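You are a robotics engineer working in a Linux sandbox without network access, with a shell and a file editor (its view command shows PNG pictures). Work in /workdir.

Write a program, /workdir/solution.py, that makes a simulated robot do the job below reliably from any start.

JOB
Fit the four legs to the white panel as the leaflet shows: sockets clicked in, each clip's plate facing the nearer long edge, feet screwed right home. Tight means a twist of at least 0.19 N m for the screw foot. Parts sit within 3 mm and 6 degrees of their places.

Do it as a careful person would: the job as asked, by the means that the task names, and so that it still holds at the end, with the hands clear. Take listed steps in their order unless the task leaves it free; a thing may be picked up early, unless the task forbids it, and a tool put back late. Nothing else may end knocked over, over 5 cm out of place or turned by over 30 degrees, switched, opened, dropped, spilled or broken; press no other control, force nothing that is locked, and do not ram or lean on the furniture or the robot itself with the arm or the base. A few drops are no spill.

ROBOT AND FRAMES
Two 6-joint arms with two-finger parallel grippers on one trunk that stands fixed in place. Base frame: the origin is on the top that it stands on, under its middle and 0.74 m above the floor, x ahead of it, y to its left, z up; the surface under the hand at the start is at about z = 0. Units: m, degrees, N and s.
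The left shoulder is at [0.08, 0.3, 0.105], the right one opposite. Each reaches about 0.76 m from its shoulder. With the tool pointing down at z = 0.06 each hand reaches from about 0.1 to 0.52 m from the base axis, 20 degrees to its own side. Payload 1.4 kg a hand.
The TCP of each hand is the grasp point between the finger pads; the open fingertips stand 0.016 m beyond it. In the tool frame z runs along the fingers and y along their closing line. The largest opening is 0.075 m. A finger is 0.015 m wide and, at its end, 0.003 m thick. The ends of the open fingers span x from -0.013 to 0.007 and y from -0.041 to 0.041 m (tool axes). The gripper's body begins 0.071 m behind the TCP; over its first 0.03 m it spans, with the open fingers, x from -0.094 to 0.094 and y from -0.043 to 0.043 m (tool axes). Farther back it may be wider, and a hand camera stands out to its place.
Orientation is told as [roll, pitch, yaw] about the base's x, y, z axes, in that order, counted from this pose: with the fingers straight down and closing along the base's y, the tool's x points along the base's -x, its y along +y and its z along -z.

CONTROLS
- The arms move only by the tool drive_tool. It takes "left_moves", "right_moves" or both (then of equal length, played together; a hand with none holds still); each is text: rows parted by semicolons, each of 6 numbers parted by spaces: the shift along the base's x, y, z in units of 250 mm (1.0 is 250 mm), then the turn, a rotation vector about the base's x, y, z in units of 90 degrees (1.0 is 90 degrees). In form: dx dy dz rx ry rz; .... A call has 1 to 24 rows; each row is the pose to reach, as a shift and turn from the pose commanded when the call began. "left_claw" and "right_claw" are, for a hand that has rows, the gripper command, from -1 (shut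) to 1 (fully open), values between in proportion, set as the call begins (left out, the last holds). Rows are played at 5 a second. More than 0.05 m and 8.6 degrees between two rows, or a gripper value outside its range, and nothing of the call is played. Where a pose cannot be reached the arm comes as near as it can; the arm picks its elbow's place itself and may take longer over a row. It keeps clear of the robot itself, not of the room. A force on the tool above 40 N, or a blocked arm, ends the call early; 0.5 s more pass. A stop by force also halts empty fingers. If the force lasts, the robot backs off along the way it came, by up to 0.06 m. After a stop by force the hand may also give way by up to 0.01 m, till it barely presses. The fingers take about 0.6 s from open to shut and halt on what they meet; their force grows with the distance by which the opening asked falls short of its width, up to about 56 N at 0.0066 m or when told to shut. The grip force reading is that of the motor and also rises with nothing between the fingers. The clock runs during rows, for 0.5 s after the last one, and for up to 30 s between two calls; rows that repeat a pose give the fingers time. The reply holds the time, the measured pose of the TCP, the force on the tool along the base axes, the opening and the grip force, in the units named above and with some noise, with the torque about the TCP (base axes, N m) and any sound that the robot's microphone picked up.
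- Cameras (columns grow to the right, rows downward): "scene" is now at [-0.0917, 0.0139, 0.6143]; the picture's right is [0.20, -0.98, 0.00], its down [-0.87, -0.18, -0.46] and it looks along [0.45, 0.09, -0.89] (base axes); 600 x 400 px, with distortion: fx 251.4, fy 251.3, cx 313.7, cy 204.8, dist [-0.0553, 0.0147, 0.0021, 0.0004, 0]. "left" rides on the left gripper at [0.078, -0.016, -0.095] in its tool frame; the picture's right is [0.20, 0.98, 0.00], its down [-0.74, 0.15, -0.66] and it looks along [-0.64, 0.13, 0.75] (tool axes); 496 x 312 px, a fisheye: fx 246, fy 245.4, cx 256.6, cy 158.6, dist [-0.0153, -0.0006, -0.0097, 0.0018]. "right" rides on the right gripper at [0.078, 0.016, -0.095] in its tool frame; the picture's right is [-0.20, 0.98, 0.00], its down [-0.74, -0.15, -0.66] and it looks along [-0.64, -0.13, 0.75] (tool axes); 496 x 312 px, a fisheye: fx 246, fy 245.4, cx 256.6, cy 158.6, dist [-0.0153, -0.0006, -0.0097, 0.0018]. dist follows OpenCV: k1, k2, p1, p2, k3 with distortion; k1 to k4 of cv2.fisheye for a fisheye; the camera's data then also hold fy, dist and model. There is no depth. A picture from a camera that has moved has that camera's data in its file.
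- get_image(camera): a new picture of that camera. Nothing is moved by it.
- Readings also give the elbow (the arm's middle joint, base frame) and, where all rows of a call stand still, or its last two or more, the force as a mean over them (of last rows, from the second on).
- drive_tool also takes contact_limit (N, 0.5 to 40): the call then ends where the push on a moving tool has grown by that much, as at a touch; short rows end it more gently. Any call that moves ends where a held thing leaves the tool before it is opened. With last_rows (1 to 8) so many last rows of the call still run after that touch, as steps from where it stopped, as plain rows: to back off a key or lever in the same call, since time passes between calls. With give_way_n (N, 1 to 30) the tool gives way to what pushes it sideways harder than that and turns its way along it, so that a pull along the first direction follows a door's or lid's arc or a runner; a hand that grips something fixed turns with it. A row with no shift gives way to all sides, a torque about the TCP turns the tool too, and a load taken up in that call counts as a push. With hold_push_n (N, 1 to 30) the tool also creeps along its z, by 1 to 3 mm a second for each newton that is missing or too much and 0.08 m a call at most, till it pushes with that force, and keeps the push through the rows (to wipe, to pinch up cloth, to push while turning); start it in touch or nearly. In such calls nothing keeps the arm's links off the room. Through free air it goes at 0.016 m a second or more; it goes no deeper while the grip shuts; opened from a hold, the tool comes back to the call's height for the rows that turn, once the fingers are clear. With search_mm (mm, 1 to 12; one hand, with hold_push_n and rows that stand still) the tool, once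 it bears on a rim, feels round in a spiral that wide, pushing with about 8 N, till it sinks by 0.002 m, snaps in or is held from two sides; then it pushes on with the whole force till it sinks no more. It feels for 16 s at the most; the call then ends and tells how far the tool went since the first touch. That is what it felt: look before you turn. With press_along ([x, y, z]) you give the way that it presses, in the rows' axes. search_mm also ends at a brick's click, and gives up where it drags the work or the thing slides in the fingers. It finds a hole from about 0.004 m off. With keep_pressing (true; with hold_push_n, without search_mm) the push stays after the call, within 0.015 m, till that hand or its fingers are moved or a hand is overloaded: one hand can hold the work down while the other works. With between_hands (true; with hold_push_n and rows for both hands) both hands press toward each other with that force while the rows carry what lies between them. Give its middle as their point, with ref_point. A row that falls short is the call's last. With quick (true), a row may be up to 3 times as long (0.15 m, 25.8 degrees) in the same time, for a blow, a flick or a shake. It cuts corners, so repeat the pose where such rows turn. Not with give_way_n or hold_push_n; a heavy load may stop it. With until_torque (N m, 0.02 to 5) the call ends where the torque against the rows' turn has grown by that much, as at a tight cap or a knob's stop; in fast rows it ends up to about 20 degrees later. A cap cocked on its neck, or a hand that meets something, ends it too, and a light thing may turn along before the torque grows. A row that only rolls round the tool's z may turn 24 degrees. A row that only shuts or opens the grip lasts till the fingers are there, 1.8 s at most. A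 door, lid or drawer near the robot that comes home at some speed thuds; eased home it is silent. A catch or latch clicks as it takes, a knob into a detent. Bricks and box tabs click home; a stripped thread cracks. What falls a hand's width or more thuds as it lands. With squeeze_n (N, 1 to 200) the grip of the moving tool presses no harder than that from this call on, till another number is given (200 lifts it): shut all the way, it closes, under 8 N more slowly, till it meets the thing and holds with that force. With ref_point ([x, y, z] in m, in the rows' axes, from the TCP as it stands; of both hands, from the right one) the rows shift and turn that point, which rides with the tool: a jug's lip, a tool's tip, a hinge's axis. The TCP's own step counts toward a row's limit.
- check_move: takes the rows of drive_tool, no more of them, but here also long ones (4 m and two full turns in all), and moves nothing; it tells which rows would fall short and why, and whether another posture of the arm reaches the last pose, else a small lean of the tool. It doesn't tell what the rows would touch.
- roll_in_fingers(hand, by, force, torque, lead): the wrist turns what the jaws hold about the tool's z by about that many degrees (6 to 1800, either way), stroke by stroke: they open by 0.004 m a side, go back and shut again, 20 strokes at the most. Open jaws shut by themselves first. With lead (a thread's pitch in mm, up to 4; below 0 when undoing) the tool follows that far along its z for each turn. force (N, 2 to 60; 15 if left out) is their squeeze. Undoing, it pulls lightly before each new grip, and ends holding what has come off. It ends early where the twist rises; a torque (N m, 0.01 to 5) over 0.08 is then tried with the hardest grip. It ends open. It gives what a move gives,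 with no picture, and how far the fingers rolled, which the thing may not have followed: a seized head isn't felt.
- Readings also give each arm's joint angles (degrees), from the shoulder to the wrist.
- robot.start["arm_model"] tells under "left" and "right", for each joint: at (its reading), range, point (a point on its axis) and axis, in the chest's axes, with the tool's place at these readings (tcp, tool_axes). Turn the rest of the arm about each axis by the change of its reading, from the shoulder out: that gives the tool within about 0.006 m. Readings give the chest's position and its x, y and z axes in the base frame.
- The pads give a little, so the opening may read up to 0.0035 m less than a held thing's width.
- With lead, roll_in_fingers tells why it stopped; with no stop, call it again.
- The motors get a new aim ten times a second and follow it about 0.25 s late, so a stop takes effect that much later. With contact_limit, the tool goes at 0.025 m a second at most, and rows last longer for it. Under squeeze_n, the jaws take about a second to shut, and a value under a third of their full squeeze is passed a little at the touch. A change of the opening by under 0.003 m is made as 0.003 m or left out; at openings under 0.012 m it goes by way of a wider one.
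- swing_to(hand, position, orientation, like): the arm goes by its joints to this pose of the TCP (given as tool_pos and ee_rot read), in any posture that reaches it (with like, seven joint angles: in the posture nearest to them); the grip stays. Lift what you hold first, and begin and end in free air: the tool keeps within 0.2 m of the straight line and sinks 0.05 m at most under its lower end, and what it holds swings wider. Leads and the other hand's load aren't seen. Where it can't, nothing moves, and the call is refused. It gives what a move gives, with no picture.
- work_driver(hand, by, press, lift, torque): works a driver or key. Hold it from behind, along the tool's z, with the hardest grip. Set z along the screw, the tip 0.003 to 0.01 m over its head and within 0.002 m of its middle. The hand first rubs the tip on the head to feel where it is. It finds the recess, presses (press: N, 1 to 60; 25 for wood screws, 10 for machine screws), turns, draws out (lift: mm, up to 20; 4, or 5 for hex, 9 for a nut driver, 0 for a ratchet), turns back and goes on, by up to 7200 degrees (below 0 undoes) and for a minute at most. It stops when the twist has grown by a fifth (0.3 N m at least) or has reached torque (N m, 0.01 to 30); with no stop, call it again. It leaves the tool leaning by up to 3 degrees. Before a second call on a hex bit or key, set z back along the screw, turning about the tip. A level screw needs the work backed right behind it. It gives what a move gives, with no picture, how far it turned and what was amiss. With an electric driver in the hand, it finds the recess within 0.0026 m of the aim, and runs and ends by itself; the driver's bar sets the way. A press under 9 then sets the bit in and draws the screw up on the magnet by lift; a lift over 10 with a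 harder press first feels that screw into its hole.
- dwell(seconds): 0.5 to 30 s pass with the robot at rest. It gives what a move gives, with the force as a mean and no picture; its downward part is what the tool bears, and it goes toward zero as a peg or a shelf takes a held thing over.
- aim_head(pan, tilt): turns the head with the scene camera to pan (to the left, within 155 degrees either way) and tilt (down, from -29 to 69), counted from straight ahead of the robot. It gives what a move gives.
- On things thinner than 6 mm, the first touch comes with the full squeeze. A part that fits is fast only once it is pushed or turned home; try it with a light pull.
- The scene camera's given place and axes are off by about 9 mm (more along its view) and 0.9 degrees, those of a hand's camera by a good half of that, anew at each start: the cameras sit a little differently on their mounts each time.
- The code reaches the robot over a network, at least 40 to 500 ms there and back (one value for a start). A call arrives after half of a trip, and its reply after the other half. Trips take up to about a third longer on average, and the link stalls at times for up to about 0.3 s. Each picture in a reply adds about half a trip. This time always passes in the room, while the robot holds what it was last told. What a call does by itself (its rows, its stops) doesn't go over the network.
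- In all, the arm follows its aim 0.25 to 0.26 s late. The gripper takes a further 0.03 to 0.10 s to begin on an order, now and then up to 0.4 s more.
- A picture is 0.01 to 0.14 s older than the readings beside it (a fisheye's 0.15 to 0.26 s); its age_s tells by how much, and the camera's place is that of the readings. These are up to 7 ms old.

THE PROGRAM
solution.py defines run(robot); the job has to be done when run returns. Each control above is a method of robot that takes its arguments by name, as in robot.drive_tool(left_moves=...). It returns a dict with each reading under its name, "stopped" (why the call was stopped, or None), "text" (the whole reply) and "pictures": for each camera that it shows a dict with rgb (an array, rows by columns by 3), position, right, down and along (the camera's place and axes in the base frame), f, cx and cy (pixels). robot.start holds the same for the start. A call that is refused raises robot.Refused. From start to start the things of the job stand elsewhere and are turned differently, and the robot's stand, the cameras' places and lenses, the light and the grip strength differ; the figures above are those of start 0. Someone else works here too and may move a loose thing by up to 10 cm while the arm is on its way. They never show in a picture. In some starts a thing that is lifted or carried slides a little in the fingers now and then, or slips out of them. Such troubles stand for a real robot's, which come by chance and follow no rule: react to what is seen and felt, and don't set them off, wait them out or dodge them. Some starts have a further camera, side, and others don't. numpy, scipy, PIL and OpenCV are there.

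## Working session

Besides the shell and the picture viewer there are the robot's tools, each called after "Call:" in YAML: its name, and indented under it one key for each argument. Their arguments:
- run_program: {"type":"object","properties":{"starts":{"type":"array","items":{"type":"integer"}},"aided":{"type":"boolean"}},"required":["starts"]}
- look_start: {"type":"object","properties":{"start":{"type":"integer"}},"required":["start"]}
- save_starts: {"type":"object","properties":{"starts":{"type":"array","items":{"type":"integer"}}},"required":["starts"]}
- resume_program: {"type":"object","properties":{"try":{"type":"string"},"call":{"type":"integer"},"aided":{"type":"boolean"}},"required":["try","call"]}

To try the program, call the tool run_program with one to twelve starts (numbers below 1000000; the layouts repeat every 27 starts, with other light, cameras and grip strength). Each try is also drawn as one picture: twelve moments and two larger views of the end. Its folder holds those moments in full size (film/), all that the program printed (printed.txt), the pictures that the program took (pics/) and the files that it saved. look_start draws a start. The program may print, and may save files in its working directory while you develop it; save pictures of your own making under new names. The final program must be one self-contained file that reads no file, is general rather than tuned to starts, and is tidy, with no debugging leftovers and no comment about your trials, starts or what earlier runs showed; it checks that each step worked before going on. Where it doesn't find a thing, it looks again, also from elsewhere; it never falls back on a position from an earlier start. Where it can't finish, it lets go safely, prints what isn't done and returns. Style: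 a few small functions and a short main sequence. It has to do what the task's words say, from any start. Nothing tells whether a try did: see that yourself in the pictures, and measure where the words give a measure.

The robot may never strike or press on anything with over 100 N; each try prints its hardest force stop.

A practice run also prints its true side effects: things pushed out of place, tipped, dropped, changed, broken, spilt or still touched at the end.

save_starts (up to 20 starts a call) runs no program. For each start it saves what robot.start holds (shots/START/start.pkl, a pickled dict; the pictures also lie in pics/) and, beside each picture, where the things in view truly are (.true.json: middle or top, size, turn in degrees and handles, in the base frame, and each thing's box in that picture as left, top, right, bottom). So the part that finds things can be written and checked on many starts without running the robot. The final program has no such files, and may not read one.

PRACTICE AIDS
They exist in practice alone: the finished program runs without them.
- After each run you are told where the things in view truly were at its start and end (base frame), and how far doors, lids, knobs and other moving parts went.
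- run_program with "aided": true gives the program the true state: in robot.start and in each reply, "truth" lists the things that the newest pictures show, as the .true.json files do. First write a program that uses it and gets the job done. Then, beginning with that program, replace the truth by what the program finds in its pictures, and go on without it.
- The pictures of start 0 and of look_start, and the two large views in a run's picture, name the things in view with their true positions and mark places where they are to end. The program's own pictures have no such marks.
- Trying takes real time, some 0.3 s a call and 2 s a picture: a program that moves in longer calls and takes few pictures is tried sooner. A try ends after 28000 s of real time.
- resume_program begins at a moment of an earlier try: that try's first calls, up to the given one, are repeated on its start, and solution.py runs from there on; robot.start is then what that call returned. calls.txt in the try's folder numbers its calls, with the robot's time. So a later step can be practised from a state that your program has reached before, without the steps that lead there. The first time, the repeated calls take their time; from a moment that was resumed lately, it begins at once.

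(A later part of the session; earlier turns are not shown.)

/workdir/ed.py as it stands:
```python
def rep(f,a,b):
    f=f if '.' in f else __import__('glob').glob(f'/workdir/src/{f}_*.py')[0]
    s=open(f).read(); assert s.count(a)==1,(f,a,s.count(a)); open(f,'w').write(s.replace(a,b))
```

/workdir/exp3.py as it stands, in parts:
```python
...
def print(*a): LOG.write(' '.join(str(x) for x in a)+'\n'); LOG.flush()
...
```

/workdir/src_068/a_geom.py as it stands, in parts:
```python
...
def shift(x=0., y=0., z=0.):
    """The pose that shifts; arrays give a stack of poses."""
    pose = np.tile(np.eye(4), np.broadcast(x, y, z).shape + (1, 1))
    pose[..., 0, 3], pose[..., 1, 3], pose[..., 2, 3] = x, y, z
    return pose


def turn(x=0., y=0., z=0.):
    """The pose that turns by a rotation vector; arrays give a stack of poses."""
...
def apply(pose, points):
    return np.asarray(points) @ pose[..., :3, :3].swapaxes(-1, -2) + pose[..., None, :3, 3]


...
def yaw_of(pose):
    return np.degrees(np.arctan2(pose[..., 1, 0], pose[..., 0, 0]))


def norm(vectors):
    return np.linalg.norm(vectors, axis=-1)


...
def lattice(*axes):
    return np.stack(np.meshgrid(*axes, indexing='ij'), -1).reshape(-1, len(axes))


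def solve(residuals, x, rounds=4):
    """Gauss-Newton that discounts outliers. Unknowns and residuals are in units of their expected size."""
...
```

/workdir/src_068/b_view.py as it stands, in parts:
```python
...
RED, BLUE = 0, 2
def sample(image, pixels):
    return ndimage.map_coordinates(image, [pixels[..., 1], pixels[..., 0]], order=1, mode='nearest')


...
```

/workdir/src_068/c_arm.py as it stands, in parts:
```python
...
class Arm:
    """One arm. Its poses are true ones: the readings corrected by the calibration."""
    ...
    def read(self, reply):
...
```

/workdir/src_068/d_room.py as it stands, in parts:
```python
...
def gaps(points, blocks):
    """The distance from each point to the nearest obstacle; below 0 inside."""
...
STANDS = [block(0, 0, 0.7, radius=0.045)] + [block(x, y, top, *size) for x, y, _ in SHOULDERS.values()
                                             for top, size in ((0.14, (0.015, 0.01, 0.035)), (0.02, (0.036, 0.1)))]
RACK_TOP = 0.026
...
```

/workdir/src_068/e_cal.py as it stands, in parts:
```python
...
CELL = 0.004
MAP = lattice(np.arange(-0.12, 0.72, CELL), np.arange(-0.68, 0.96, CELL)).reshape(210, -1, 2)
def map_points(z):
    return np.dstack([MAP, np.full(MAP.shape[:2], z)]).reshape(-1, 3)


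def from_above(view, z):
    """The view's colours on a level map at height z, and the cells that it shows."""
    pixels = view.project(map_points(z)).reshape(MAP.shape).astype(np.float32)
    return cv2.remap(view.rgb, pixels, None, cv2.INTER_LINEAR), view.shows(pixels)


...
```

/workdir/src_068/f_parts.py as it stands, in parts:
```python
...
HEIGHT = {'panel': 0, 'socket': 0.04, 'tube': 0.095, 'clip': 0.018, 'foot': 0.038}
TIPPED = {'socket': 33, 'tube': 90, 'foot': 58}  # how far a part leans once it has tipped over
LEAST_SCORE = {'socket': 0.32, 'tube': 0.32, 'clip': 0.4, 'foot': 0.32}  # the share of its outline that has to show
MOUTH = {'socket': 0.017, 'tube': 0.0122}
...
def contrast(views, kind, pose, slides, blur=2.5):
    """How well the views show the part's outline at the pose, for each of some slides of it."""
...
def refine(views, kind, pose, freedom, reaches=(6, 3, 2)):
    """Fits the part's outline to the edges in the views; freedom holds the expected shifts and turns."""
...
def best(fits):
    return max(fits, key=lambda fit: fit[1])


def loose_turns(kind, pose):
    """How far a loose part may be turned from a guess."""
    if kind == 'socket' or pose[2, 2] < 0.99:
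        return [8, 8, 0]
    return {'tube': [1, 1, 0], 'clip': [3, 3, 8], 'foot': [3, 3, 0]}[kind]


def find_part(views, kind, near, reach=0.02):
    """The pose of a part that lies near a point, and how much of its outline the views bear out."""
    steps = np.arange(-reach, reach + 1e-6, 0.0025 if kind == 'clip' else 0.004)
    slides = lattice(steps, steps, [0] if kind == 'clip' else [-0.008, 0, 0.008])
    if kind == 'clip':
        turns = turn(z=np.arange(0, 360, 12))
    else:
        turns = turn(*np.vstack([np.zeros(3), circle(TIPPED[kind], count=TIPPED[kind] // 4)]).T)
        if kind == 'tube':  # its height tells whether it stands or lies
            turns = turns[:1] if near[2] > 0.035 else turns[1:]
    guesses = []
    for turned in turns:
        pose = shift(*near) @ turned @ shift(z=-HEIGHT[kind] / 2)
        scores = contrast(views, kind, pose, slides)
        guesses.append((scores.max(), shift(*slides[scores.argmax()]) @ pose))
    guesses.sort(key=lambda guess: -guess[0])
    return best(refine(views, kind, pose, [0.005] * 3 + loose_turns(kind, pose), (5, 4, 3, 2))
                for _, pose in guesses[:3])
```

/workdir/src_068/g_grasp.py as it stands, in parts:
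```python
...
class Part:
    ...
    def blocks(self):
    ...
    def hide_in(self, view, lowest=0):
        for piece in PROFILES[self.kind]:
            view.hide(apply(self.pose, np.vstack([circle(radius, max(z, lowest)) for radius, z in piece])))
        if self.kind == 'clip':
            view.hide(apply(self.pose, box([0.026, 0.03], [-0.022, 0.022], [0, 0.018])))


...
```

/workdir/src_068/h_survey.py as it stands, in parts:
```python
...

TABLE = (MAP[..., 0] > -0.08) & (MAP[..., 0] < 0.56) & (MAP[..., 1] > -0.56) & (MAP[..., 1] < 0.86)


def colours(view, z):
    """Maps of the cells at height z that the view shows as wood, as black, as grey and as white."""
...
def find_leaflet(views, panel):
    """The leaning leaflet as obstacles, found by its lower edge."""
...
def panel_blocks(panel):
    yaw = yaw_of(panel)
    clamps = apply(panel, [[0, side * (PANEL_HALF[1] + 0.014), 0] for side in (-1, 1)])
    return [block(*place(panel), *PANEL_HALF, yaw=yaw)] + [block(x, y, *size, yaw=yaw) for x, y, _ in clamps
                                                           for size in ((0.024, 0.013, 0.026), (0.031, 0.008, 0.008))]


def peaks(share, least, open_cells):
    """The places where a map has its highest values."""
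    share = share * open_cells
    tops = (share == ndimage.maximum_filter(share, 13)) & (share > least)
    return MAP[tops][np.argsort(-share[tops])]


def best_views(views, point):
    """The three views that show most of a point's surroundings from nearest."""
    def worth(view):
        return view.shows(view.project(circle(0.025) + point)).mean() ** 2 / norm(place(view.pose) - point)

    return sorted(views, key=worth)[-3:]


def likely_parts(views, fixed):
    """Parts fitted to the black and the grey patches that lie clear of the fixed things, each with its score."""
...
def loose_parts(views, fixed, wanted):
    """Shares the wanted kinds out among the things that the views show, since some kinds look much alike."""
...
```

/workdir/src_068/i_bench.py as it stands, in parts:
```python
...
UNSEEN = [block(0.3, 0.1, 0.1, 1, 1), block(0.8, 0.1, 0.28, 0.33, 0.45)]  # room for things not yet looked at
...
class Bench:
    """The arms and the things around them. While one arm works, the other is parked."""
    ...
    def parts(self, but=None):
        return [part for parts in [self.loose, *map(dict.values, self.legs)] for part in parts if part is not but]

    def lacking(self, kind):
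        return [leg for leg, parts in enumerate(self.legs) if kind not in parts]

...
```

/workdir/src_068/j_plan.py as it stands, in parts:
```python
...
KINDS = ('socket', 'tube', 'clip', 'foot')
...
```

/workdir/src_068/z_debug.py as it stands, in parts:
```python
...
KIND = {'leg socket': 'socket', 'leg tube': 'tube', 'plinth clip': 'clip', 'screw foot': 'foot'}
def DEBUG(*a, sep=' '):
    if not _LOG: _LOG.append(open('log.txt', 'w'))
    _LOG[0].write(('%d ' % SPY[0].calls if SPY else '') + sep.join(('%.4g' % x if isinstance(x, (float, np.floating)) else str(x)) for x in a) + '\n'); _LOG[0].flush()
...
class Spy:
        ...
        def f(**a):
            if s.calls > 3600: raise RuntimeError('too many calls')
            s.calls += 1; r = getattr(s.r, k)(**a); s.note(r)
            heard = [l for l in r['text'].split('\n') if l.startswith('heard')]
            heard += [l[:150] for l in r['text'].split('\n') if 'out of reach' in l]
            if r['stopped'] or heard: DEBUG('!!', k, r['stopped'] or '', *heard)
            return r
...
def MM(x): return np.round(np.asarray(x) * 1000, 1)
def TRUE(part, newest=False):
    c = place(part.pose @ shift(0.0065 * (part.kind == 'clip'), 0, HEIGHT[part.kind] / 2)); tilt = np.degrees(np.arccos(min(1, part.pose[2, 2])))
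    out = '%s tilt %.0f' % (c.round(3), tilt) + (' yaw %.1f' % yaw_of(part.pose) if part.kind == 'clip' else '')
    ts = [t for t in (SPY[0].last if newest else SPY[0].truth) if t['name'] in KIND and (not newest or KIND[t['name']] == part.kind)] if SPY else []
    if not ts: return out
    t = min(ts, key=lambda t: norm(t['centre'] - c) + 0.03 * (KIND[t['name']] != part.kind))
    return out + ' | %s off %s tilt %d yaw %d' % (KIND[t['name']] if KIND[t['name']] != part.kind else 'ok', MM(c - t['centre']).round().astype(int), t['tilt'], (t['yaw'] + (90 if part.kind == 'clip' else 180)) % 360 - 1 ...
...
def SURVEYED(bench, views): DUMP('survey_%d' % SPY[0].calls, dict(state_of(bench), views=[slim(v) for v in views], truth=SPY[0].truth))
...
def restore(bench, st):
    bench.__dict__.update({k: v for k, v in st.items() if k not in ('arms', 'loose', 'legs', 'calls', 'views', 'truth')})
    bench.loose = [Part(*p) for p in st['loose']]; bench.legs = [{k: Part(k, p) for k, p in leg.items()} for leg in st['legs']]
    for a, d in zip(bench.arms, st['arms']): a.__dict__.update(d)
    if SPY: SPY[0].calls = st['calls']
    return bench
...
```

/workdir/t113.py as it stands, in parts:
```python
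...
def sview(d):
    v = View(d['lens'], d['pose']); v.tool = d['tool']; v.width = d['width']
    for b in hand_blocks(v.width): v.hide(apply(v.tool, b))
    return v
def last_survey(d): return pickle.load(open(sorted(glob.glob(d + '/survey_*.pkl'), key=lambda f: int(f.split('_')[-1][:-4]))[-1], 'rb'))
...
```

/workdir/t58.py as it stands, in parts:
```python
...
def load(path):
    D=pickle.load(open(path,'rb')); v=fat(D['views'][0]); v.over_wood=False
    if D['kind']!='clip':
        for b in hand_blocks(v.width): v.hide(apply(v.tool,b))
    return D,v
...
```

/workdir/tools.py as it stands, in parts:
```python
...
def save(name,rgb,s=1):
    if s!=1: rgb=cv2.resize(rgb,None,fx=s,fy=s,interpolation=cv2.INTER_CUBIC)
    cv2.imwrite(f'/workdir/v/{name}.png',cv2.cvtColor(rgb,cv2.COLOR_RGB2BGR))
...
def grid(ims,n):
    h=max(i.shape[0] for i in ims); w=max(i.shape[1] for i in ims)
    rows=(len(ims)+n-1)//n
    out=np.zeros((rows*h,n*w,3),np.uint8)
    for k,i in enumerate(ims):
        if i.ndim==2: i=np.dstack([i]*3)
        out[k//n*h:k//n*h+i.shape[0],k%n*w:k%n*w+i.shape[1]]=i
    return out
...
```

```bash
cd /workdir; cat > p.py <<'E'
from ed import rep
rep('f', """TIPPED = {'socket': 33, 'tube': 90, 'foot': 58}  # how far a part leans once it has tipped over
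""", """RESTS = {'socket': {0: 0.02, 30: 0.02, 106: 0.025}, 'tube': {0: 0.0475, 90: 0.016}, 'clip': {0: 0.009, 90: 0.03},
         'foot': {0: 0.019, 58: 0.019, 180: 0.019}}  # the tilts at which a part lies still, and its middle's height
""")
s = open('src/f_parts.py').read()
i = s.index('def find_part')
s = s[:i] + '''def resting(kind, spot, tilt, count):
    """Poses of a part that lies at a tilt over a spot, facing so many ways."""
    yaws = np.linspace(0, 360, count if tilt % 180 or kind == 'clip' else 1, endpoint=False)
    return shift(*spot) @ shift(z=RESTS[kind][tilt]) @ turn(z=yaws) @ turn(y=tilt) @ shift(z=-HEIGHT[kind] / 2)


def find_part(views, kind, spot, reach=0.02, floors=(-0.008, 0, 0.008)):
    """The pose of a part that lies near a spot, and how much of its outline the views bear out."""
    steps = np.arange(-reach, reach + 1e-6, 0.0025 if kind == 'clip' else 0.004)
    slides, guesses = lattice(steps, steps, [0] if kind == 'clip' else floors), []
    for tilt in RESTS[kind] if kind != 'clip' or kind in views[0].mingled else [0]:
        poses = resting(kind, spot, tilt, 30 if kind == 'clip' else min(tilt, 90) // 4)
        scores = np.array([contrast(views, kind, pose, slides) for pose in poses])
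        guesses += [(scores[k].max(), shift(*slides[scores[k].argmax()]) @ poses[k], 0.03 * (tilt > 60))
                    for k in np.argsort(-scores.max(1))[:2 + (kind == 'clip')]]
    fits = [(refine(views, kind, pose, [0.005] * 3 + loose_turns(kind, pose), (5, 4, 3, 2)), doubt)
            for _, pose, doubt in sorted(guesses, key=lambda guess: -guess[0])[:4]]
    return best((pose, score - doubt) for (pose, score), doubt in fits)
'''
open('src/f_parts.py', 'w').write(s)
E
python p.py; sed -n 48,66p src/f_parts.py; sed -n 60,94p src/h_survey.py; sed -n 74,90p src/i_bench.py
```

```text
def clip_outline(eye, top_only):
    """The edges of a clip that show from a point in its frame."""
    section, top = np.vstack([CLIP, CLIP[::-1] * [1, -1, 1]]), [0, 0, HEIGHT['clip']]
    points, along = sides(section + top)
    if top_only:
        return points, np.cross(along, [0, 0, 1]), along
    uprights = [corner + [[0, 0, 0], top] for side in (-1, 1) for corner in CLIP[[14, 15, -2, -1]] * [1, side, 1]]
    lines = [section + top, section + [0, 0, 0.0005]] + uprights
    points, along = np.concatenate([sides(line, 0.003) for line in lines], 1)
    solid = cv2.erode(cv2.fillPoly(np.zeros((400, 400), np.uint8), [np.int32(section[:, :2] / 0.0002 + 200)], 1), None)
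    rays = np.linspace(points, points + (eye - points) * (top[2] - points[:, 2:]) / (eye[2] - points[:, 2:]), 25)
    hidden = sample(solid, rays / 0.0002 + 200).any(0)
    return np.array([points, np.cross(along, points - eye), along])[:, ~hidden]


def outline(kind, eye, over_wood):
    """Points where a part shows an edge, the ways to its brighter side, and the ways along it."""
    top = HEIGHT[kind]
    def worth(view):
        return view.shows(view.project(circle(0.025) + point)).mean() ** 2 / norm(place(view.pose) - point)

    return sorted(views, key=worth)[-3:]


def likely_parts(views, fixed):
    """Parts fitted to the black and the grey patches that lie clear of the fixed things, each with its score."""
    open_cells = TABLE & (gaps(map_points(0.01), fixed + STANDS).reshape(TABLE.shape) > 0.008)
    wood, black, grey, white = sum(colours(view, 0.035) for view in views)
    sites = [(kind, [*spot, z]) for kind, z in (('tube', 0.048), ('tube', 0.02), ('socket', 0.028), ('foot', 0.02))
             for spot in peaks(cv2.GaussianBlur(black / (black + 2 * wood + white + 0.5), (0, 0), 2), 0.4, open_cells)]
    for z in 0.01, 0.01 + RACK_TOP:
        wood, black, grey, white = sum(colours(view, z + 0.003) for view in views)
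        sites += [('clip', [*spot, z]) for spot in
                  peaks(cv2.GaussianBlur(grey / (grey + black + wood + white + 0.5), (0, 0), 4), 0.1, open_cells)]
    fits = [(kind, *find_part(best_views(views, middle), kind, middle, 0.02 if kind == 'clip' else 0.012))
            for kind, middle in sites]
    return [(Part(kind, pose), score) for kind, pose, score in fits if score > LEAST_SCORE[kind]]


def loose_parts(views, fixed, wanted):
    """Shares the wanted kinds out among the things that the views show, since some kinds look much alike."""
    things = {}
    for part, score in sorted(likely_parts(views, fixed), key=lambda fit: -fit[1]):
        spot = [*part.middle[:2], 0.015]
        thing = next((other for other in things if gaps(spot, other.blocks()) < 0.01), part)
        things.setdefault(thing, {}).setdefault(part.kind, (part, score))
    fits = [[thing.get(kind, (None, 0)) for kind in wanted] for thing in things.values()]
    scores = np.reshape([score for row in fits for _, score in row], (len(fits), len(wanted)))
    for r, c in zip(*linear_sum_assignment(-scores)):  # DEBUG
        if fits[r][c][0]: DEBUG('site', wanted[c], fits[r][c][1], {k: round(float(v[1]), 2) for k, v in list(things.values())[r].items()}, TRUE(fits[r][c][0]))  # DEBUG
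    return [fits[row][column][0] for row, column in zip(*linear_sum_assignment(-scores)) if scores[row, column]]


        raise Failed('the panel is not to be found')

    def survey(self):
        """Looks over the whole table for the loose parts, each time from other places."""
        views, aside = [], self.surveys * 10 % 25
        self.surveys += 1
        for arm in self.arms:
            postures = np.array([mirrored(arm, look + [swing - aside, 0, 0, 0, 0, 0])
                                 for look, swings in zip((NEAR_LOOK, FAR_LOOK), SWEEPS[arm.side]) for swing in swings])
            views += self.views_from(arm, postures[clearance(arm, postures, self.blocks(arm)) > 0.02])
        SURVEYED(self, views)
        if self.fixed is UNSEEN:
            self.fixed = panel_blocks(self.panel) + find_leaflet(views, self.panel)
        self.loose = loose_parts(views, self.fixed, [kind for kind in KINDS for _ in self.lacking(kind)])
        DEBUG('survey', *['%s %s' % (part.kind, TRUE(part)) for part in self.loose], sep='\n   ')
```

```bash
cd /workdir; cat > p.py <<'E'
from ed import rep
rep('f', """    rays = np.linspace(points, points + (eye - points) * (top[2] - points[:, 2:]) / (eye[2] - points[:, 2:]), 25)
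    hidden = sample(solid, rays / 0.0002 + 200).any(0)
""", """    leave = np.minimum((top[2] * (eye[2] > points[:, 2]) - points[:, 2]) / (eye[2] - points[:, 2]), 0.05 / norm(eye))
    rays = np.linspace(points, points + (eye - points) * leave[:, None], 25)
    hidden = sample(solid, rays / 0.0002 + 200).any(0)
""")
s = open('src/h_survey.py').read()
i, j = s.index('def likely_parts'), s.index('def loose_parts')
s = s[:i] + '''def likely_parts(views, open_cells, kinds):
    """Parts of some kinds fitted to the black and the grey patches, each with its score."""
    wood, black, grey, white = sum(colours(view, 0.035) for view in views)
    sites = [(kind, [*spot, 0]) for kind in kinds if kind != 'clip'
             for spot in peaks(cv2.GaussianBlur(black / (black + 2 * wood + white + 0.5), (0, 0), 2), 0.4, open_cells)]
    for z in (0, RACK_TOP) * ('clip' in kinds):
        wood, black, grey, white = sum(colours(view, z + 0.013) for view in views)
        sites += [('clip', [*spot, z]) for spot in
                  peaks(cv2.GaussianBlur(grey / (grey + black + wood + white + 0.5), (0, 0), 4), 0.1, open_cells)]
    fits = [(kind, *find_part(best_views(views, np.add(spot, [0, 0, 0.025])), kind, spot, REACH[kind], FLOORS))
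            for kind, spot in sites]
    return [(Part(kind, pose), score) for kind, pose, score in fits if score > LEAST_SCORE[kind]]


''' + s[j:]
open('src/h_survey.py', 'w').write(s)
rep('h', """    things = {}
    for part, score in sorted(likely_parts(views, fixed), key""", """    things, open_cells = {}, TABLE & (gaps(map_points(RACK_TOP + 0.001), fixed + STANDS).reshape(TABLE.shape) > 0.008)
    for part, score in sorted(likely_parts(views, open_cells, KINDS), key""")
rep('h', """(MAP[..., 1] < 0.86)
""", """(MAP[..., 1] < 0.86)
REACH = {'socket': 0.012, 'tube': 0.02, 'clip': 0.02, 'foot': 0.012}  # how far a part may lie from its patch
FLOORS = -0.004, 0.004, 0.013, 0.022, 0.03  # from the table to the top of a rack
""")
E
python p.py; ./mk.sh
cat > t114.py <<'E'
"""offline survey against the truth: python t114.py GLOB [v]"""
from t113 import *
import time
from multiprocessing import Pool
def tilt_of(P): return np.degrees(np.arccos(np.clip(P[2,2],-1,1)))
def centre_of(kind,P): return apply(P,[[0.0065*(kind=='clip'),0,HEIGHT[kind]/2]])[0]
def bench_of(D):
    b = Bench.__new__(Bench); b.arms = [Arm.__new__(Arm) for _ in range(2)]; S.SPY[:] = []
    restore(b, D)
    for a in b.arms: a.held = None
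    return b
def one(f):
    D = pickle.load(open(f, 'rb'))
    T = [t for t in D['truth'] if t['name'] in KIND]
    if not T: return f + ' no truth'
    V = [sview(d) for d in D['views']]; b = bench_of(D)
    log = []; S.DEBUG = lambda *a, **k: log.append(a)
    t0 = time.time(); b.take_stock(V); dt = time.time() - t0; parts = b.loose
    sites = [a for a in log if a[0] == 'site']; out = []
    T = [t for t in T if not any(KIND[t['name']] == k and norm(centre_of(k, p.pose) - t['centre']) < 0.02 for leg in b.legs for k, p in leg.items())]
    C = np.array([centre_of(p.kind, p.pose) for p in parts]); N = np.array([min((t['centre'] for t in T), key=lambda x: norm(c - x)) for c in C]); g = norm(C - N) < 0.035
    A = np.c_[C[:, :2] - [.3, .1], np.ones(len(C))]; W = np.linalg.solve(A[g].T @ A[g] + np.diag([.01, .01, 1e-6]), A[g].T @ (N - C)[g])
    used = []
    for p, s, c in zip(parts, sites, C + A @ W):
        t = min(T, key=lambda t: norm(c - t['centre']) + 0.02 * (KIND[t['name']] != p.kind)); tt = t['tilt']
        if p.kind == 'clip': tt = min(tt, 180 - tt)
        ok = KIND[t['name']] == p.kind and norm(c - t['centre']) < 0.01 and abs(tilt_of(p.pose) - tt) < 15
        if norm(c - t['centre']) < 0.025 and KIND[t['name']] == p.kind: used.append(id(t))
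        if not ok or len(sys.argv) > 2 and (tt > 45 or t['centre'][2] > 0.024 and p.kind != 'tube' and t['centre'][2] != 0.035):
            out.append('%s %s %.2f at %s off %s tilt %d/%d %s %s' % ('  ok' if ok else 'BAD ', p.kind, s[2], c.round(3), MM(c - t['centre']).round(), tilt_of(p.pose), t['tilt'], KIND[t['name']], s[3]))
    out += ['MISS %s %s %d' % (KIND[t['name']], t['centre'], t['tilt']) for t in T if id(t) not in used]
    return '%s %ds n %d/%d min %.2f lead %.2f' % (f[14:-4], dt, len(parts), len(T), min([a[2] for a in sites] + [1]), min([1] + [a[2] - max([0] + [v for k, v in a[3].items() if k != a[1]]) for a in sites])) + ''.join('\n    ' + o for o in out)
if __name__ == '__main__':
    fs = sorted(glob.glob('/workdir/' + sys.argv[1]))
    for r in Pool(2).imap(one, fs): print(r, flush=True)
E
cat > p.py <<'E'
from ed import rep
rep('i', """        SURVEYED(self, views)
        if self.fixed is UNSEEN:
            self.fixed = panel_blocks(self.panel) + find_leaflet(views, self.panel)
        self.loose = loose_parts(views, self.fixed, [kind for kind in KINDS for _ in self.lacking(kind)])
        DEBUG('survey', *['%s %s' % (part.kind, TRUE(part)) for part in self.loose], sep='\\n   ')
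""", """        SURVEYED(self, views)
        self.take_stock(views)
        DEBUG('survey', *['%s %s' % (part.kind, TRUE(part)) for part in self.loose], sep='\\n   ')

    def take_stock(self, views):
        if self.fixed is UNSEEN:
            self.fixed = panel_blocks(self.panel) + find_leaflet(views, self.panel)
        self.loose, known = [], list(self.fixed)
        for part in self.parts():
            known += part.blocks()
            for view in views:
                part.hide_in(view)
        self.loose = loose_parts(views, known, [kind for kind in KINDS for _ in self.lacking(kind)])
""")
E
python p.py; ./mk.sh; export OMP_NUM_THREADS=1; time python t114.py 'runs/071_*/survey_[4-9]*.pkl' v
```

```text
071_start415/survey_551 27s n 15/16 min 0.37 lead 0.01
      ok foot 0.78 at [ 0.069 -0.033  0.019] off [1. 2. 0.] tilt 179/180 foot {'foot': 0.78, 'socket': 0.46}
      ok tube 0.76 at [0.435 0.447 0.017] off [ 0. -0.  1.] tilt 89/90 tube {'tube': 0.76, 'socket': 0.32}
      ok socket 0.73 at [0.445 0.294 0.024] off [ 1. -0. -0.] tilt 106/106 socket {'socket': 0.73, 'foot': 0.39}
      ok socket 0.65 at [0.38  0.215 0.039] off [ 0. -0.  2.] tilt 29/29 socket {'socket': 0.65, 'foot': 0.62}
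      ok tube 0.60 at [0.33  0.293 0.026] off [-0. -0. -2.] tilt 73/74 tube {'tube': 0.6}
    BAD  foot 0.37 at [ 0.324 -0.075  0.018] off [-13.  -2.   0.] tilt 7/60 foot {'foot': 0.37, 'tube': 0.36}
    MISS clip [0.305, 0.069, 0.042] 90
/workdir/runs/071_start416/survey_574.pkl no truth
071_start417/survey_564 31s n 15/15 min 0.32 lead -0.04
      ok foot 0.77 at [0.312 0.225 0.035] off [-1.  1. -1.] tilt 61/59 foot {'foot': 0.77}
      ok tube 0.77 at [0.387 0.281 0.031] off [-1.  1. -3.] tilt 89/90 tube {'tube': 0.77}
      ok socket 0.76 at [0.34  0.347 0.038] off [ 0. -0. -0.] tilt 29/29 socket {'socket': 0.76, 'foot': 0.62}
      ok socket 0.71 at [0.308 0.579 0.049] off [ 0. -0.  3.] tilt 30/29 socket {'socket': 0.71, 'foot': 0.42}
    BAD  foot 0.63 at [0.504 0.541 0.016] off [79.  1. -4.] tilt 4/29 socket {'foot': 0.63, 'socket': 0.56}
      ok foot 0.53 at [0.482 0.246 0.018] off [ 0.  0. -1.] tilt 178/180 foot {'foot': 0.53}
    BAD  socket 0.32 at [0.475 0.29  0.022] off [-0. -1.  3.] tilt 99/58 foot {'foot': 0.36, 'socket': 0.32}
    MISS clip [0.293, 0.181, 0.027] 0
    MISS foot [0.475, 0.291, 0.019] 58
071_start418/survey_584 33s n 15/16 min 0.54 lead 0.13
      ok clip 0.92 at [ 0.275 -0.213  0.041] off [0. 2. 1.] tilt 0/0 clip {'clip': 0.92, 'socket': 0.36, 'foot': 0.33}
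      ok clip 0.88 at [ 0.287 -0.028  0.036] off [ 0.  1. -1.] tilt 5/7 clip {'clip': 0.88, 'socket': 0.35}
      ok foot 0.79 at [ 0.072 -0.007  0.018] off [-0.  1. -1.] tilt 57/58 foot {'foot': 0.79, 'socket': 0.47}
      ok tube 0.78 at [0.385 0.15  0.032] off [-2.  1. -2.] tilt 89/90 tube {'tube': 0.78}
      ok socket 0.78 at [0.228 0.247 0.038] off [-0.  0. -0.] tilt 29/29 socket {'socket': 0.78, 'foot': 0.56}
      ok socket 0.76 at [0.343 0.345 0.039] off [ 0. -0.  1.] tilt 28/29 socket {'socket': 0.76, 'foot': 0.59}
      ok socket 0.72 at [0.398 0.317 0.039] off [-1. -0.  1.] tilt 0/0 socket {'socket': 0.72, 'foot': 0.5}
      ok foot 0.72 at [ 0.499 -0.03   0.02 ] off [ 1. -0.  1.] tilt 58/58 foot {'foot': 0.72, 'socket': 0.38, 'tube': 0.37}
      ok tube 0.61 at [0.423 0.455 0.017] off [-1. -1.  1.] tilt 92/90 tube {'tube': 0.61}
    BAD  foot 0.54 at [0.397 0.086 0.02 ] off [ 1. -6. -8.] tilt 2/99 foot {'foot': 0.54, 'socket': 0.41}
    MISS clip [0.364, 0.277, 0.027] 0
071_start419/survey_580 24s n 14/16 min 0.34 lead 0.02
      ok clip 0.88 at [ 0.288 -0.255  0.036] off [-1. -1. -2.] tilt 6/7 clip {'clip': 0.88}
      ok tube 0.82 at [0.48  0.388 0.015] off [-1.  1. -1.] tilt 91/90 tube {'tube': 0.82, 'foot': 0.32}
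      ok socket 0.69 at [0.348 0.465 0.044] off [-2. -1.  1.] tilt 24/24 socket {'socket': 0.69, 'foot': 0.54}
      ok socket 0.65 at [0.359 0.191 0.038] off [-2.  0. -0.] tilt 1/0 socket {'socket': 0.65, 'foot': 0.51}
      ok tube 0.63 at [0.32  0.543 0.041] off [ 6. -0. -1.] tilt 99/89 tube {'tube': 0.63}
    BAD  foot 0.34 at [ 0.427 -0.058  0.029] off [ 7. -5. -2.] tilt 57/124 foot {'foot': 0.34, 'socket': 0.32}
    MISS socket [0.34, 0.233, 0.038] 29
    MISS foot [0.44, -0.085, 0.019] 180
/workdir/runs/071_start420/survey_591.pkl no truth
071_start421/survey_583 38s n 16/16 min 0.40 lead 0.07
      ok clip 0.92 at [ 0.242 -0.242  0.037] off [-0.  1. -1.] tilt 10/10 clip {'clip': 0.92, 'foot': 0.43, 'socket': 0.32}
      ok foot 0.87 at [ 0.167 -0.045  0.017] off [-2.  1. -2.] tilt 60/58 foot {'foot': 0.87, 'socket': 0.38}
      ok foot 0.83 at [ 0.444 -0.021  0.018] off [ 0. -0. -0.] tilt 58/59 foot {'foot': 0.83}
      ok socket 0.78 at [0.23  0.503 0.047] off [ 0. -1.  1.] tilt 28/29 socket {'socket': 0.78, 'foot': 0.57}
      ok clip 0.69 at [0.396 0.022 0.027] off [-1. -0.  0.] tilt 1/180 clip {'clip': 0.69, 'foot': 0.36}
      ok socket 0.64 at [0.363 0.425 0.051] off [-1.  0. -0.] tilt 105/106 socket {'socket': 0.64, 'foot': 0.36}
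      ok foot 0.60 at [ 0.387 -0.04   0.018] off [ 1.  1. -1.] tilt 59/58 foot {'foot': 0.6}
      ok tube 0.56 at [0.285 0.557 0.04 ] off [ 2. -2. -2.] tilt 95/90 tube {'tube': 0.56}
    BAD  tube 0.40 at [ 0.075 -0.248 -0.006] off [-131.  103.  -26.] tilt 100/6 foot {'tube': 0.4}
    MISS tube [0.421, 0.443, 0.016] 90
071_start422/survey_554 35s n 16/16 min 0.39 lead 0.06
      ok foot 0.89 at [ 0.135 -0.029  0.016] off [ 0. -1. -3.] tilt 59/58 foot {'foot': 0.89, 'socket': 0.35}
      ok foot 0.82 at [ 0.542 -0.055  0.018] off [ 2.  1. -1.] tilt 177/180 foot {'foot': 0.82, 'socket': 0.41}
      ok socket 0.72 at [0.306 0.558 0.048] off [-1. -0.  2.] tilt 29/29 socket {'socket': 0.72, 'foot': 0.54}
      ok socket 0.69 at [0.325 0.347 0.046] off [-0. -1.  0.] tilt 35/35 socket {'socket': 0.69, 'foot': 0.53}
      ok tube 0.64 at [0.436 0.386 0.014] off [-0. -0. -2.] tilt 89/90 tube {'tube': 0.64}
      ok clip 0.61 at [ 0.333 -0.058  0.032] off [-1. -1.  0.] tilt 0/180 clip {'clip': 0.61}
      ok socket 0.45 at [0.281 0.281 0.026] off [-0. -1.  1.] tilt 107/106 socket {'socket': 0.45, 'tube': 0.39}
    BAD  tube 0.39 at [ 0.081 -0.35   0.01 ] off [ -73. -102.   -9.] tilt 88/0 foot {'tube': 0.39}
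    MISS tube [0.405, 0.272, 0.016] 90
/workdir/runs/071_start423/survey_564.pkl no truth
071_start424/survey_568 35s n 14/16 min 0.34 lead -0.06
      ok foot 0.88 at [ 0.25  -0.017  0.047] off [-2.  0.  2.] tilt 60/60 foot {'foot': 0.88, 'socket': 0.48}
      ok foot 0.86 at [0.299 0.141 0.037] off [-1.  0.  1.] tilt 61/60 foot {'foot': 0.86}
      ok tube 0.72 at [0.289 0.279 0.033] off [-0. -2. -1.] tilt 90/90 tube {'tube': 0.72, 'foot': 0.32}
      ok socket 0.58 at [0.198 0.485 0.028] off [ 0. -0.  3.] tilt 104/106 socket {'socket': 0.58, 'foot': 0.45}
      ok tube 0.55 at [0.445 0.148 0.033] off [ 1.  1. -1.] tilt 91/90 tube {'tube': 0.55}
      ok foot 0.48 at [0.487 0.13  0.02 ] off [ 1. -0.  2.] tilt 55/60 foot {'foot': 0.48, 'socket': 0.33}
    BAD  clip 0.44 at [0.369 0.148 0.016] off [  2.  -5. -11.] tilt 4/0 clip {'clip': 0.44, 'foot': 0.36}
    BAD  socket 0.34 at [-0.035  0.022  0.022] off [-145.  198.    3.] tilt 25/0 foot {'foot': 0.4, 'socket': 0.34}
    MISS clip [0.538, 0.213, 0.024] 90
    MISS clip [0.246, 0.067, 0.024] 90
    MISS socket [0.36, 0.65, 0.043] 133
/workdir/runs/071_start425/survey_596.pkl no truth
071_start426/survey_568 37s n 15/16 min 0.48 lead 0.10
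      ok foot 0.90 at [ 0.398 -0.255  0.022] off [-0. -1.  3.] tilt 59/58 foot {'foot': 0.9, 'socket': 0.49}
    BAD  foot 0.84 at [0.278 0.071 0.021] off [ -1.  -2. -20.] tilt 4/171 foot {'foot': 0.84, 'socket': 0.43}
      ok foot 0.84 at [0.477 0.095 0.018] off [-0.  3. -1.] tilt 59/58 foot {'foot': 0.84, 'socket': 0.38}
      ok socket 0.74 at [0.389 0.544 0.023] off [-0.  2. -2.] tilt 106/106 socket {'socket': 0.74, 'foot': 0.38}
      ok socket 0.68 at [0.285 0.469 0.049] off [ 0. -1.  3.] tilt 29/30 socket {'socket': 0.68, 'foot': 0.58}
      ok tube 0.60 at [0.307 0.585 0.045] off [ 0. -1.  3.] tilt 90/90 tube {'tube': 0.6}
      ok tube 0.59 at [0.424 0.351 0.016] off [ 2. -4. -0.] tilt 93/90 tube {'tube': 0.59}
    MISS socket [0.332, 0.378, 0.025] 106
real	2m14.491s
user	4m16.581s
sys	0m6.682s
```

```bash
cd /workdir; cat > t115.py <<'E'
from t114 import *
ims = []
for n in 421, 422, 426, 419:
    D = last_survey('/workdir/runs/071_start%d' % n); V = [sview(d) for d in D['views']]
    for z in 0.018, 0.026, 0.035:
        wood, black, grey, white = sum(colours(view, z) for view in V)
        sh = cv2.GaussianBlur(black / (black + 2 * wood + white + 0.5), (0, 0), 2)
        im = np.dstack([np.uint8(sh * 255)] * 3)
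        for x, y in peaks(sh, 0.4, TABLE): im[int(round((x + .12) / CELL)), int(round((y + .68) / CELL))] = (255, 0, 0)
        im = cv2.dilate(im, None) * (im[..., 1:2] == 0) + im * (im[..., 1:2] > 0)
        ims.append(np.ascontiguousarray(im[:185, 30:400][::-1, ::-1]))
tools.save('g', tools.grid(ims, 3), 1.3)
E
python t115.py
```

```text
(no output)
```

View /workdir/v/g.png

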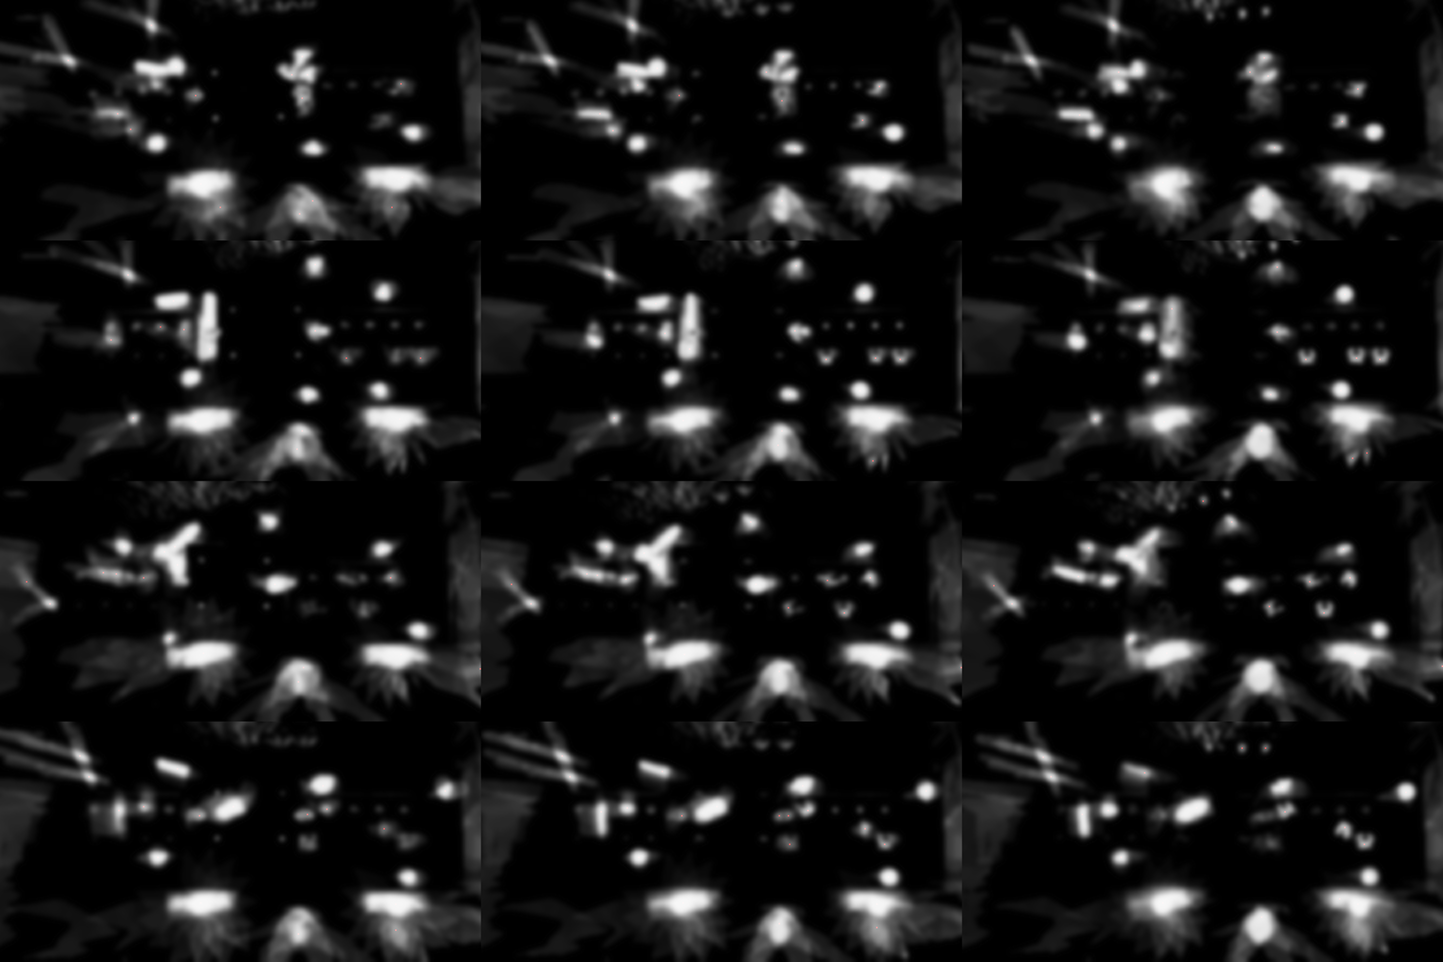

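```bash
cd /workdir; cat > t116.py <<'E'
from t114 import *
ims = []
for d in sorted(glob.glob('/workdir/runs/071_*')):
    D = last_survey(d); V = None
    for t in D['truth']:
        if t['name'] == 'plinth clip' and (t['centre'][2] == 0.027 or 45 < t['tilt'] < 135):
            V = V or [sview(x) for x in D['views']]
            pn = D['panel']; true_pn = [u for u in D['truth'] if 'panel' in u['name']]
            c = np.array(t['centre']); floor = c[2] - (0.024 if 45 < t['tilt'] < 135 else 0.009)
            spot = [c[0], c[1], floor]; B = best_views(V, c); out = []
            for m in (), ['clip']:
                for v in B: v.mingled = m
                P, s = find_part(B, 'clip', spot, 0.025); out.append('%.2f off %s tilt %d yaw %d' % (s, MM(centre_of('clip', P) - c).round(), tilt_of(P), yaw_of(P) % 360))
            for v in B: v.mingled = ()
            wood, black, grey, white = sum(colours(view, floor + 0.013) for view in V)
            sh = cv2.GaussianBlur(grey / (grey + black + wood + white + 0.5), (0, 0), 4); sh2 = cv2.GaussianBlur((grey + black) / (grey + black + wood + white + 0.5), (0, 0), 4)
            print(d[-3:], c, t['tilt'], t['yaw'], out, 'grey %.2f' % sh[norm(MAP - c[:2]) < 0.02].max(), 'dark %.2f' % sh2[norm(MAP - c[:2]) < 0.02].max())
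            if len(ims) < 9:
                r = []
                for v in V:
                    rgb, seen = from_above(v, floor + 0.009); red = rgb[..., RED]
                    around = cv2.morphologyEx(red, cv2.MORPH_CLOSE, np.ones((15, 15))); r.append([(red < 0.8 * around) * seen, seen])
                dark, seen = np.sum(r, 0)
                im = np.hstack([np.uint8(255 * np.clip(x, 0, 1))[60:160, 130:290][::-1, ::-1] for x in (sh * 2, cv2.GaussianBlur(dark / (seen + 0.5), (0, 0), 2))]); ims.append(im)
tools.save('g', tools.grid(ims, 3), 1.5)
E
OMP_NUM_THREADS=1 python t116.py
```

```text
415 [0.305 0.069 0.042] 90 -131.0 ['0.21 off [-11.   7. -13.] tilt 8 yaw 178', '0.59 off [-8. -4.  1.] tilt 89 yaw 320'] grey 0.55 dark 0.60
417 [0.293 0.181 0.027] 0 -50.0 ['0.56 off [ 4. -2. -1.] tilt 0 yaw 219', '0.35 off [ 3. -2.  0.] tilt 9 yaw 220'] grey 0.46 dark 0.85
418 [0.364 0.277 0.027] 0 -69.0 ['0.63 off [ 3. -1. -1.] tilt 2 yaw 200', '0.46 off [ 2. -1. -0.] tilt 6 yaw 201'] grey 0.27 dark 0.84
421 [0.397 0.022 0.027] 180 80.0 ['0.72 off [-5.  6.  0.] tilt 1 yaw 172', '0.47 off [-4.  5.  0.] tilt 2 yaw 175'] grey 0.47 dark 0.76
424 [0.538 0.213 0.024] 90 35.0 ['0.18 off [ 26.  -4. -18.] tilt 16 yaw 3', '0.63 off [-7. 10. -0.] tilt 89 yaw 308'] grey 0.23 dark 0.45
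424 [0.367 0.153 0.027] 0 -88.0 ['0.62 off [-6.  7. -0.] tilt 1 yaw 182', '0.39 off [-6.  8. -2.] tilt 1 yaw 185'] grey 0.33 dark 0.76
424 [0.246 0.067 0.024] 90 125.0 ['0.21 off [ -0.   6. -19.] tilt 19 yaw 124', '0.52 off [-4.  4. -0.] tilt 90 yaw 36'] grey 0.21 dark 0.49
```

View /workdir/v/g.png

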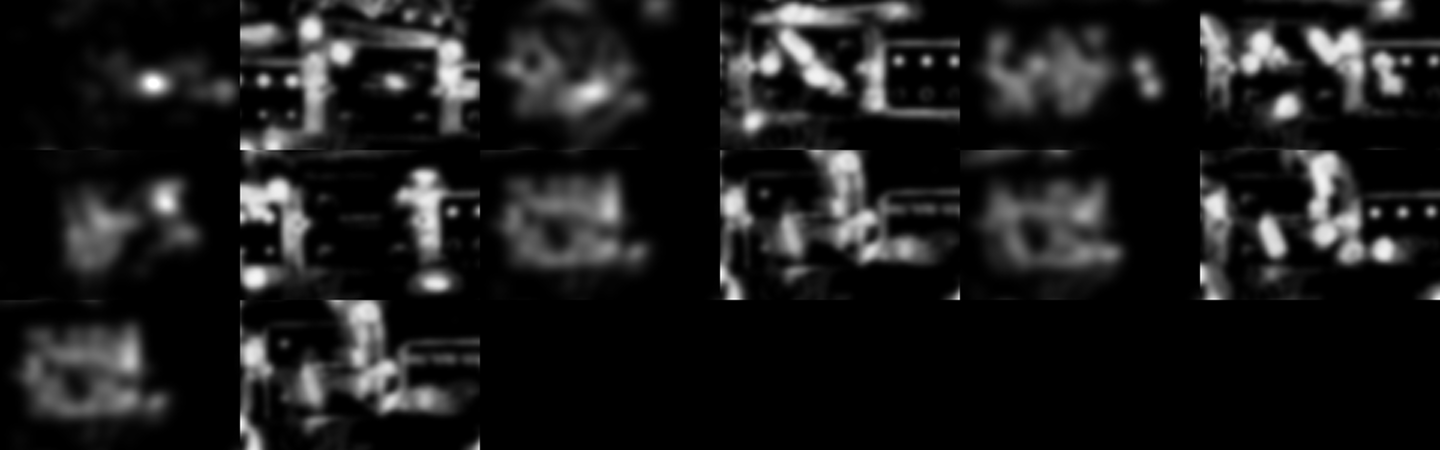

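```bash
cd /workdir && ls src src_068 && wc -l src/*.py && cat mk.sh && diff -rq src src_068
```

```text
src:
a_geom.py
b_view.py
c_arm.py
d_room.py
e_cal.py
f_parts.py
g_grasp.py
h_survey.py
i_bench.py
j_plan.py
k_carry.py
l_fit.py
m_screw.py
y_main.py
z_debug.py

src_068:
a_geom.py
b_view.py
c_arm.py
d_room.py
e_cal.py
f_parts.py
g_grasp.py
h_survey.py
i_bench.py
j_plan.py
k_carry.py
l_fit.py
m_screw.py
y_main.py
z_debug.py
  118 src/a_geom.py
   76 src/b_view.py
  173 src/c_arm.py
  112 src/d_room.py
  153 src/e_cal.py
  166 src/f_parts.py
   94 src/g_grasp.py
   95 src/h_survey.py
   98 src/i_bench.py
   86 src/j_plan.py
  171 src/k_carry.py
  147 src/l_fit.py
  167 src/m_screw.py
   76 src/y_main.py
   61 src/z_debug.py
 1793 total
#!/bin/bash
cd /workdir; cat src/[a-y]_*.py src/z_debug.py "$@" > solution.py; python -c "import solution"
Files src/f_parts.py and src_068/f_parts.py differ
Files src/h_survey.py and src_068/h_survey.py differ
Files src/i_bench.py and src_068/i_bench.py differ
```

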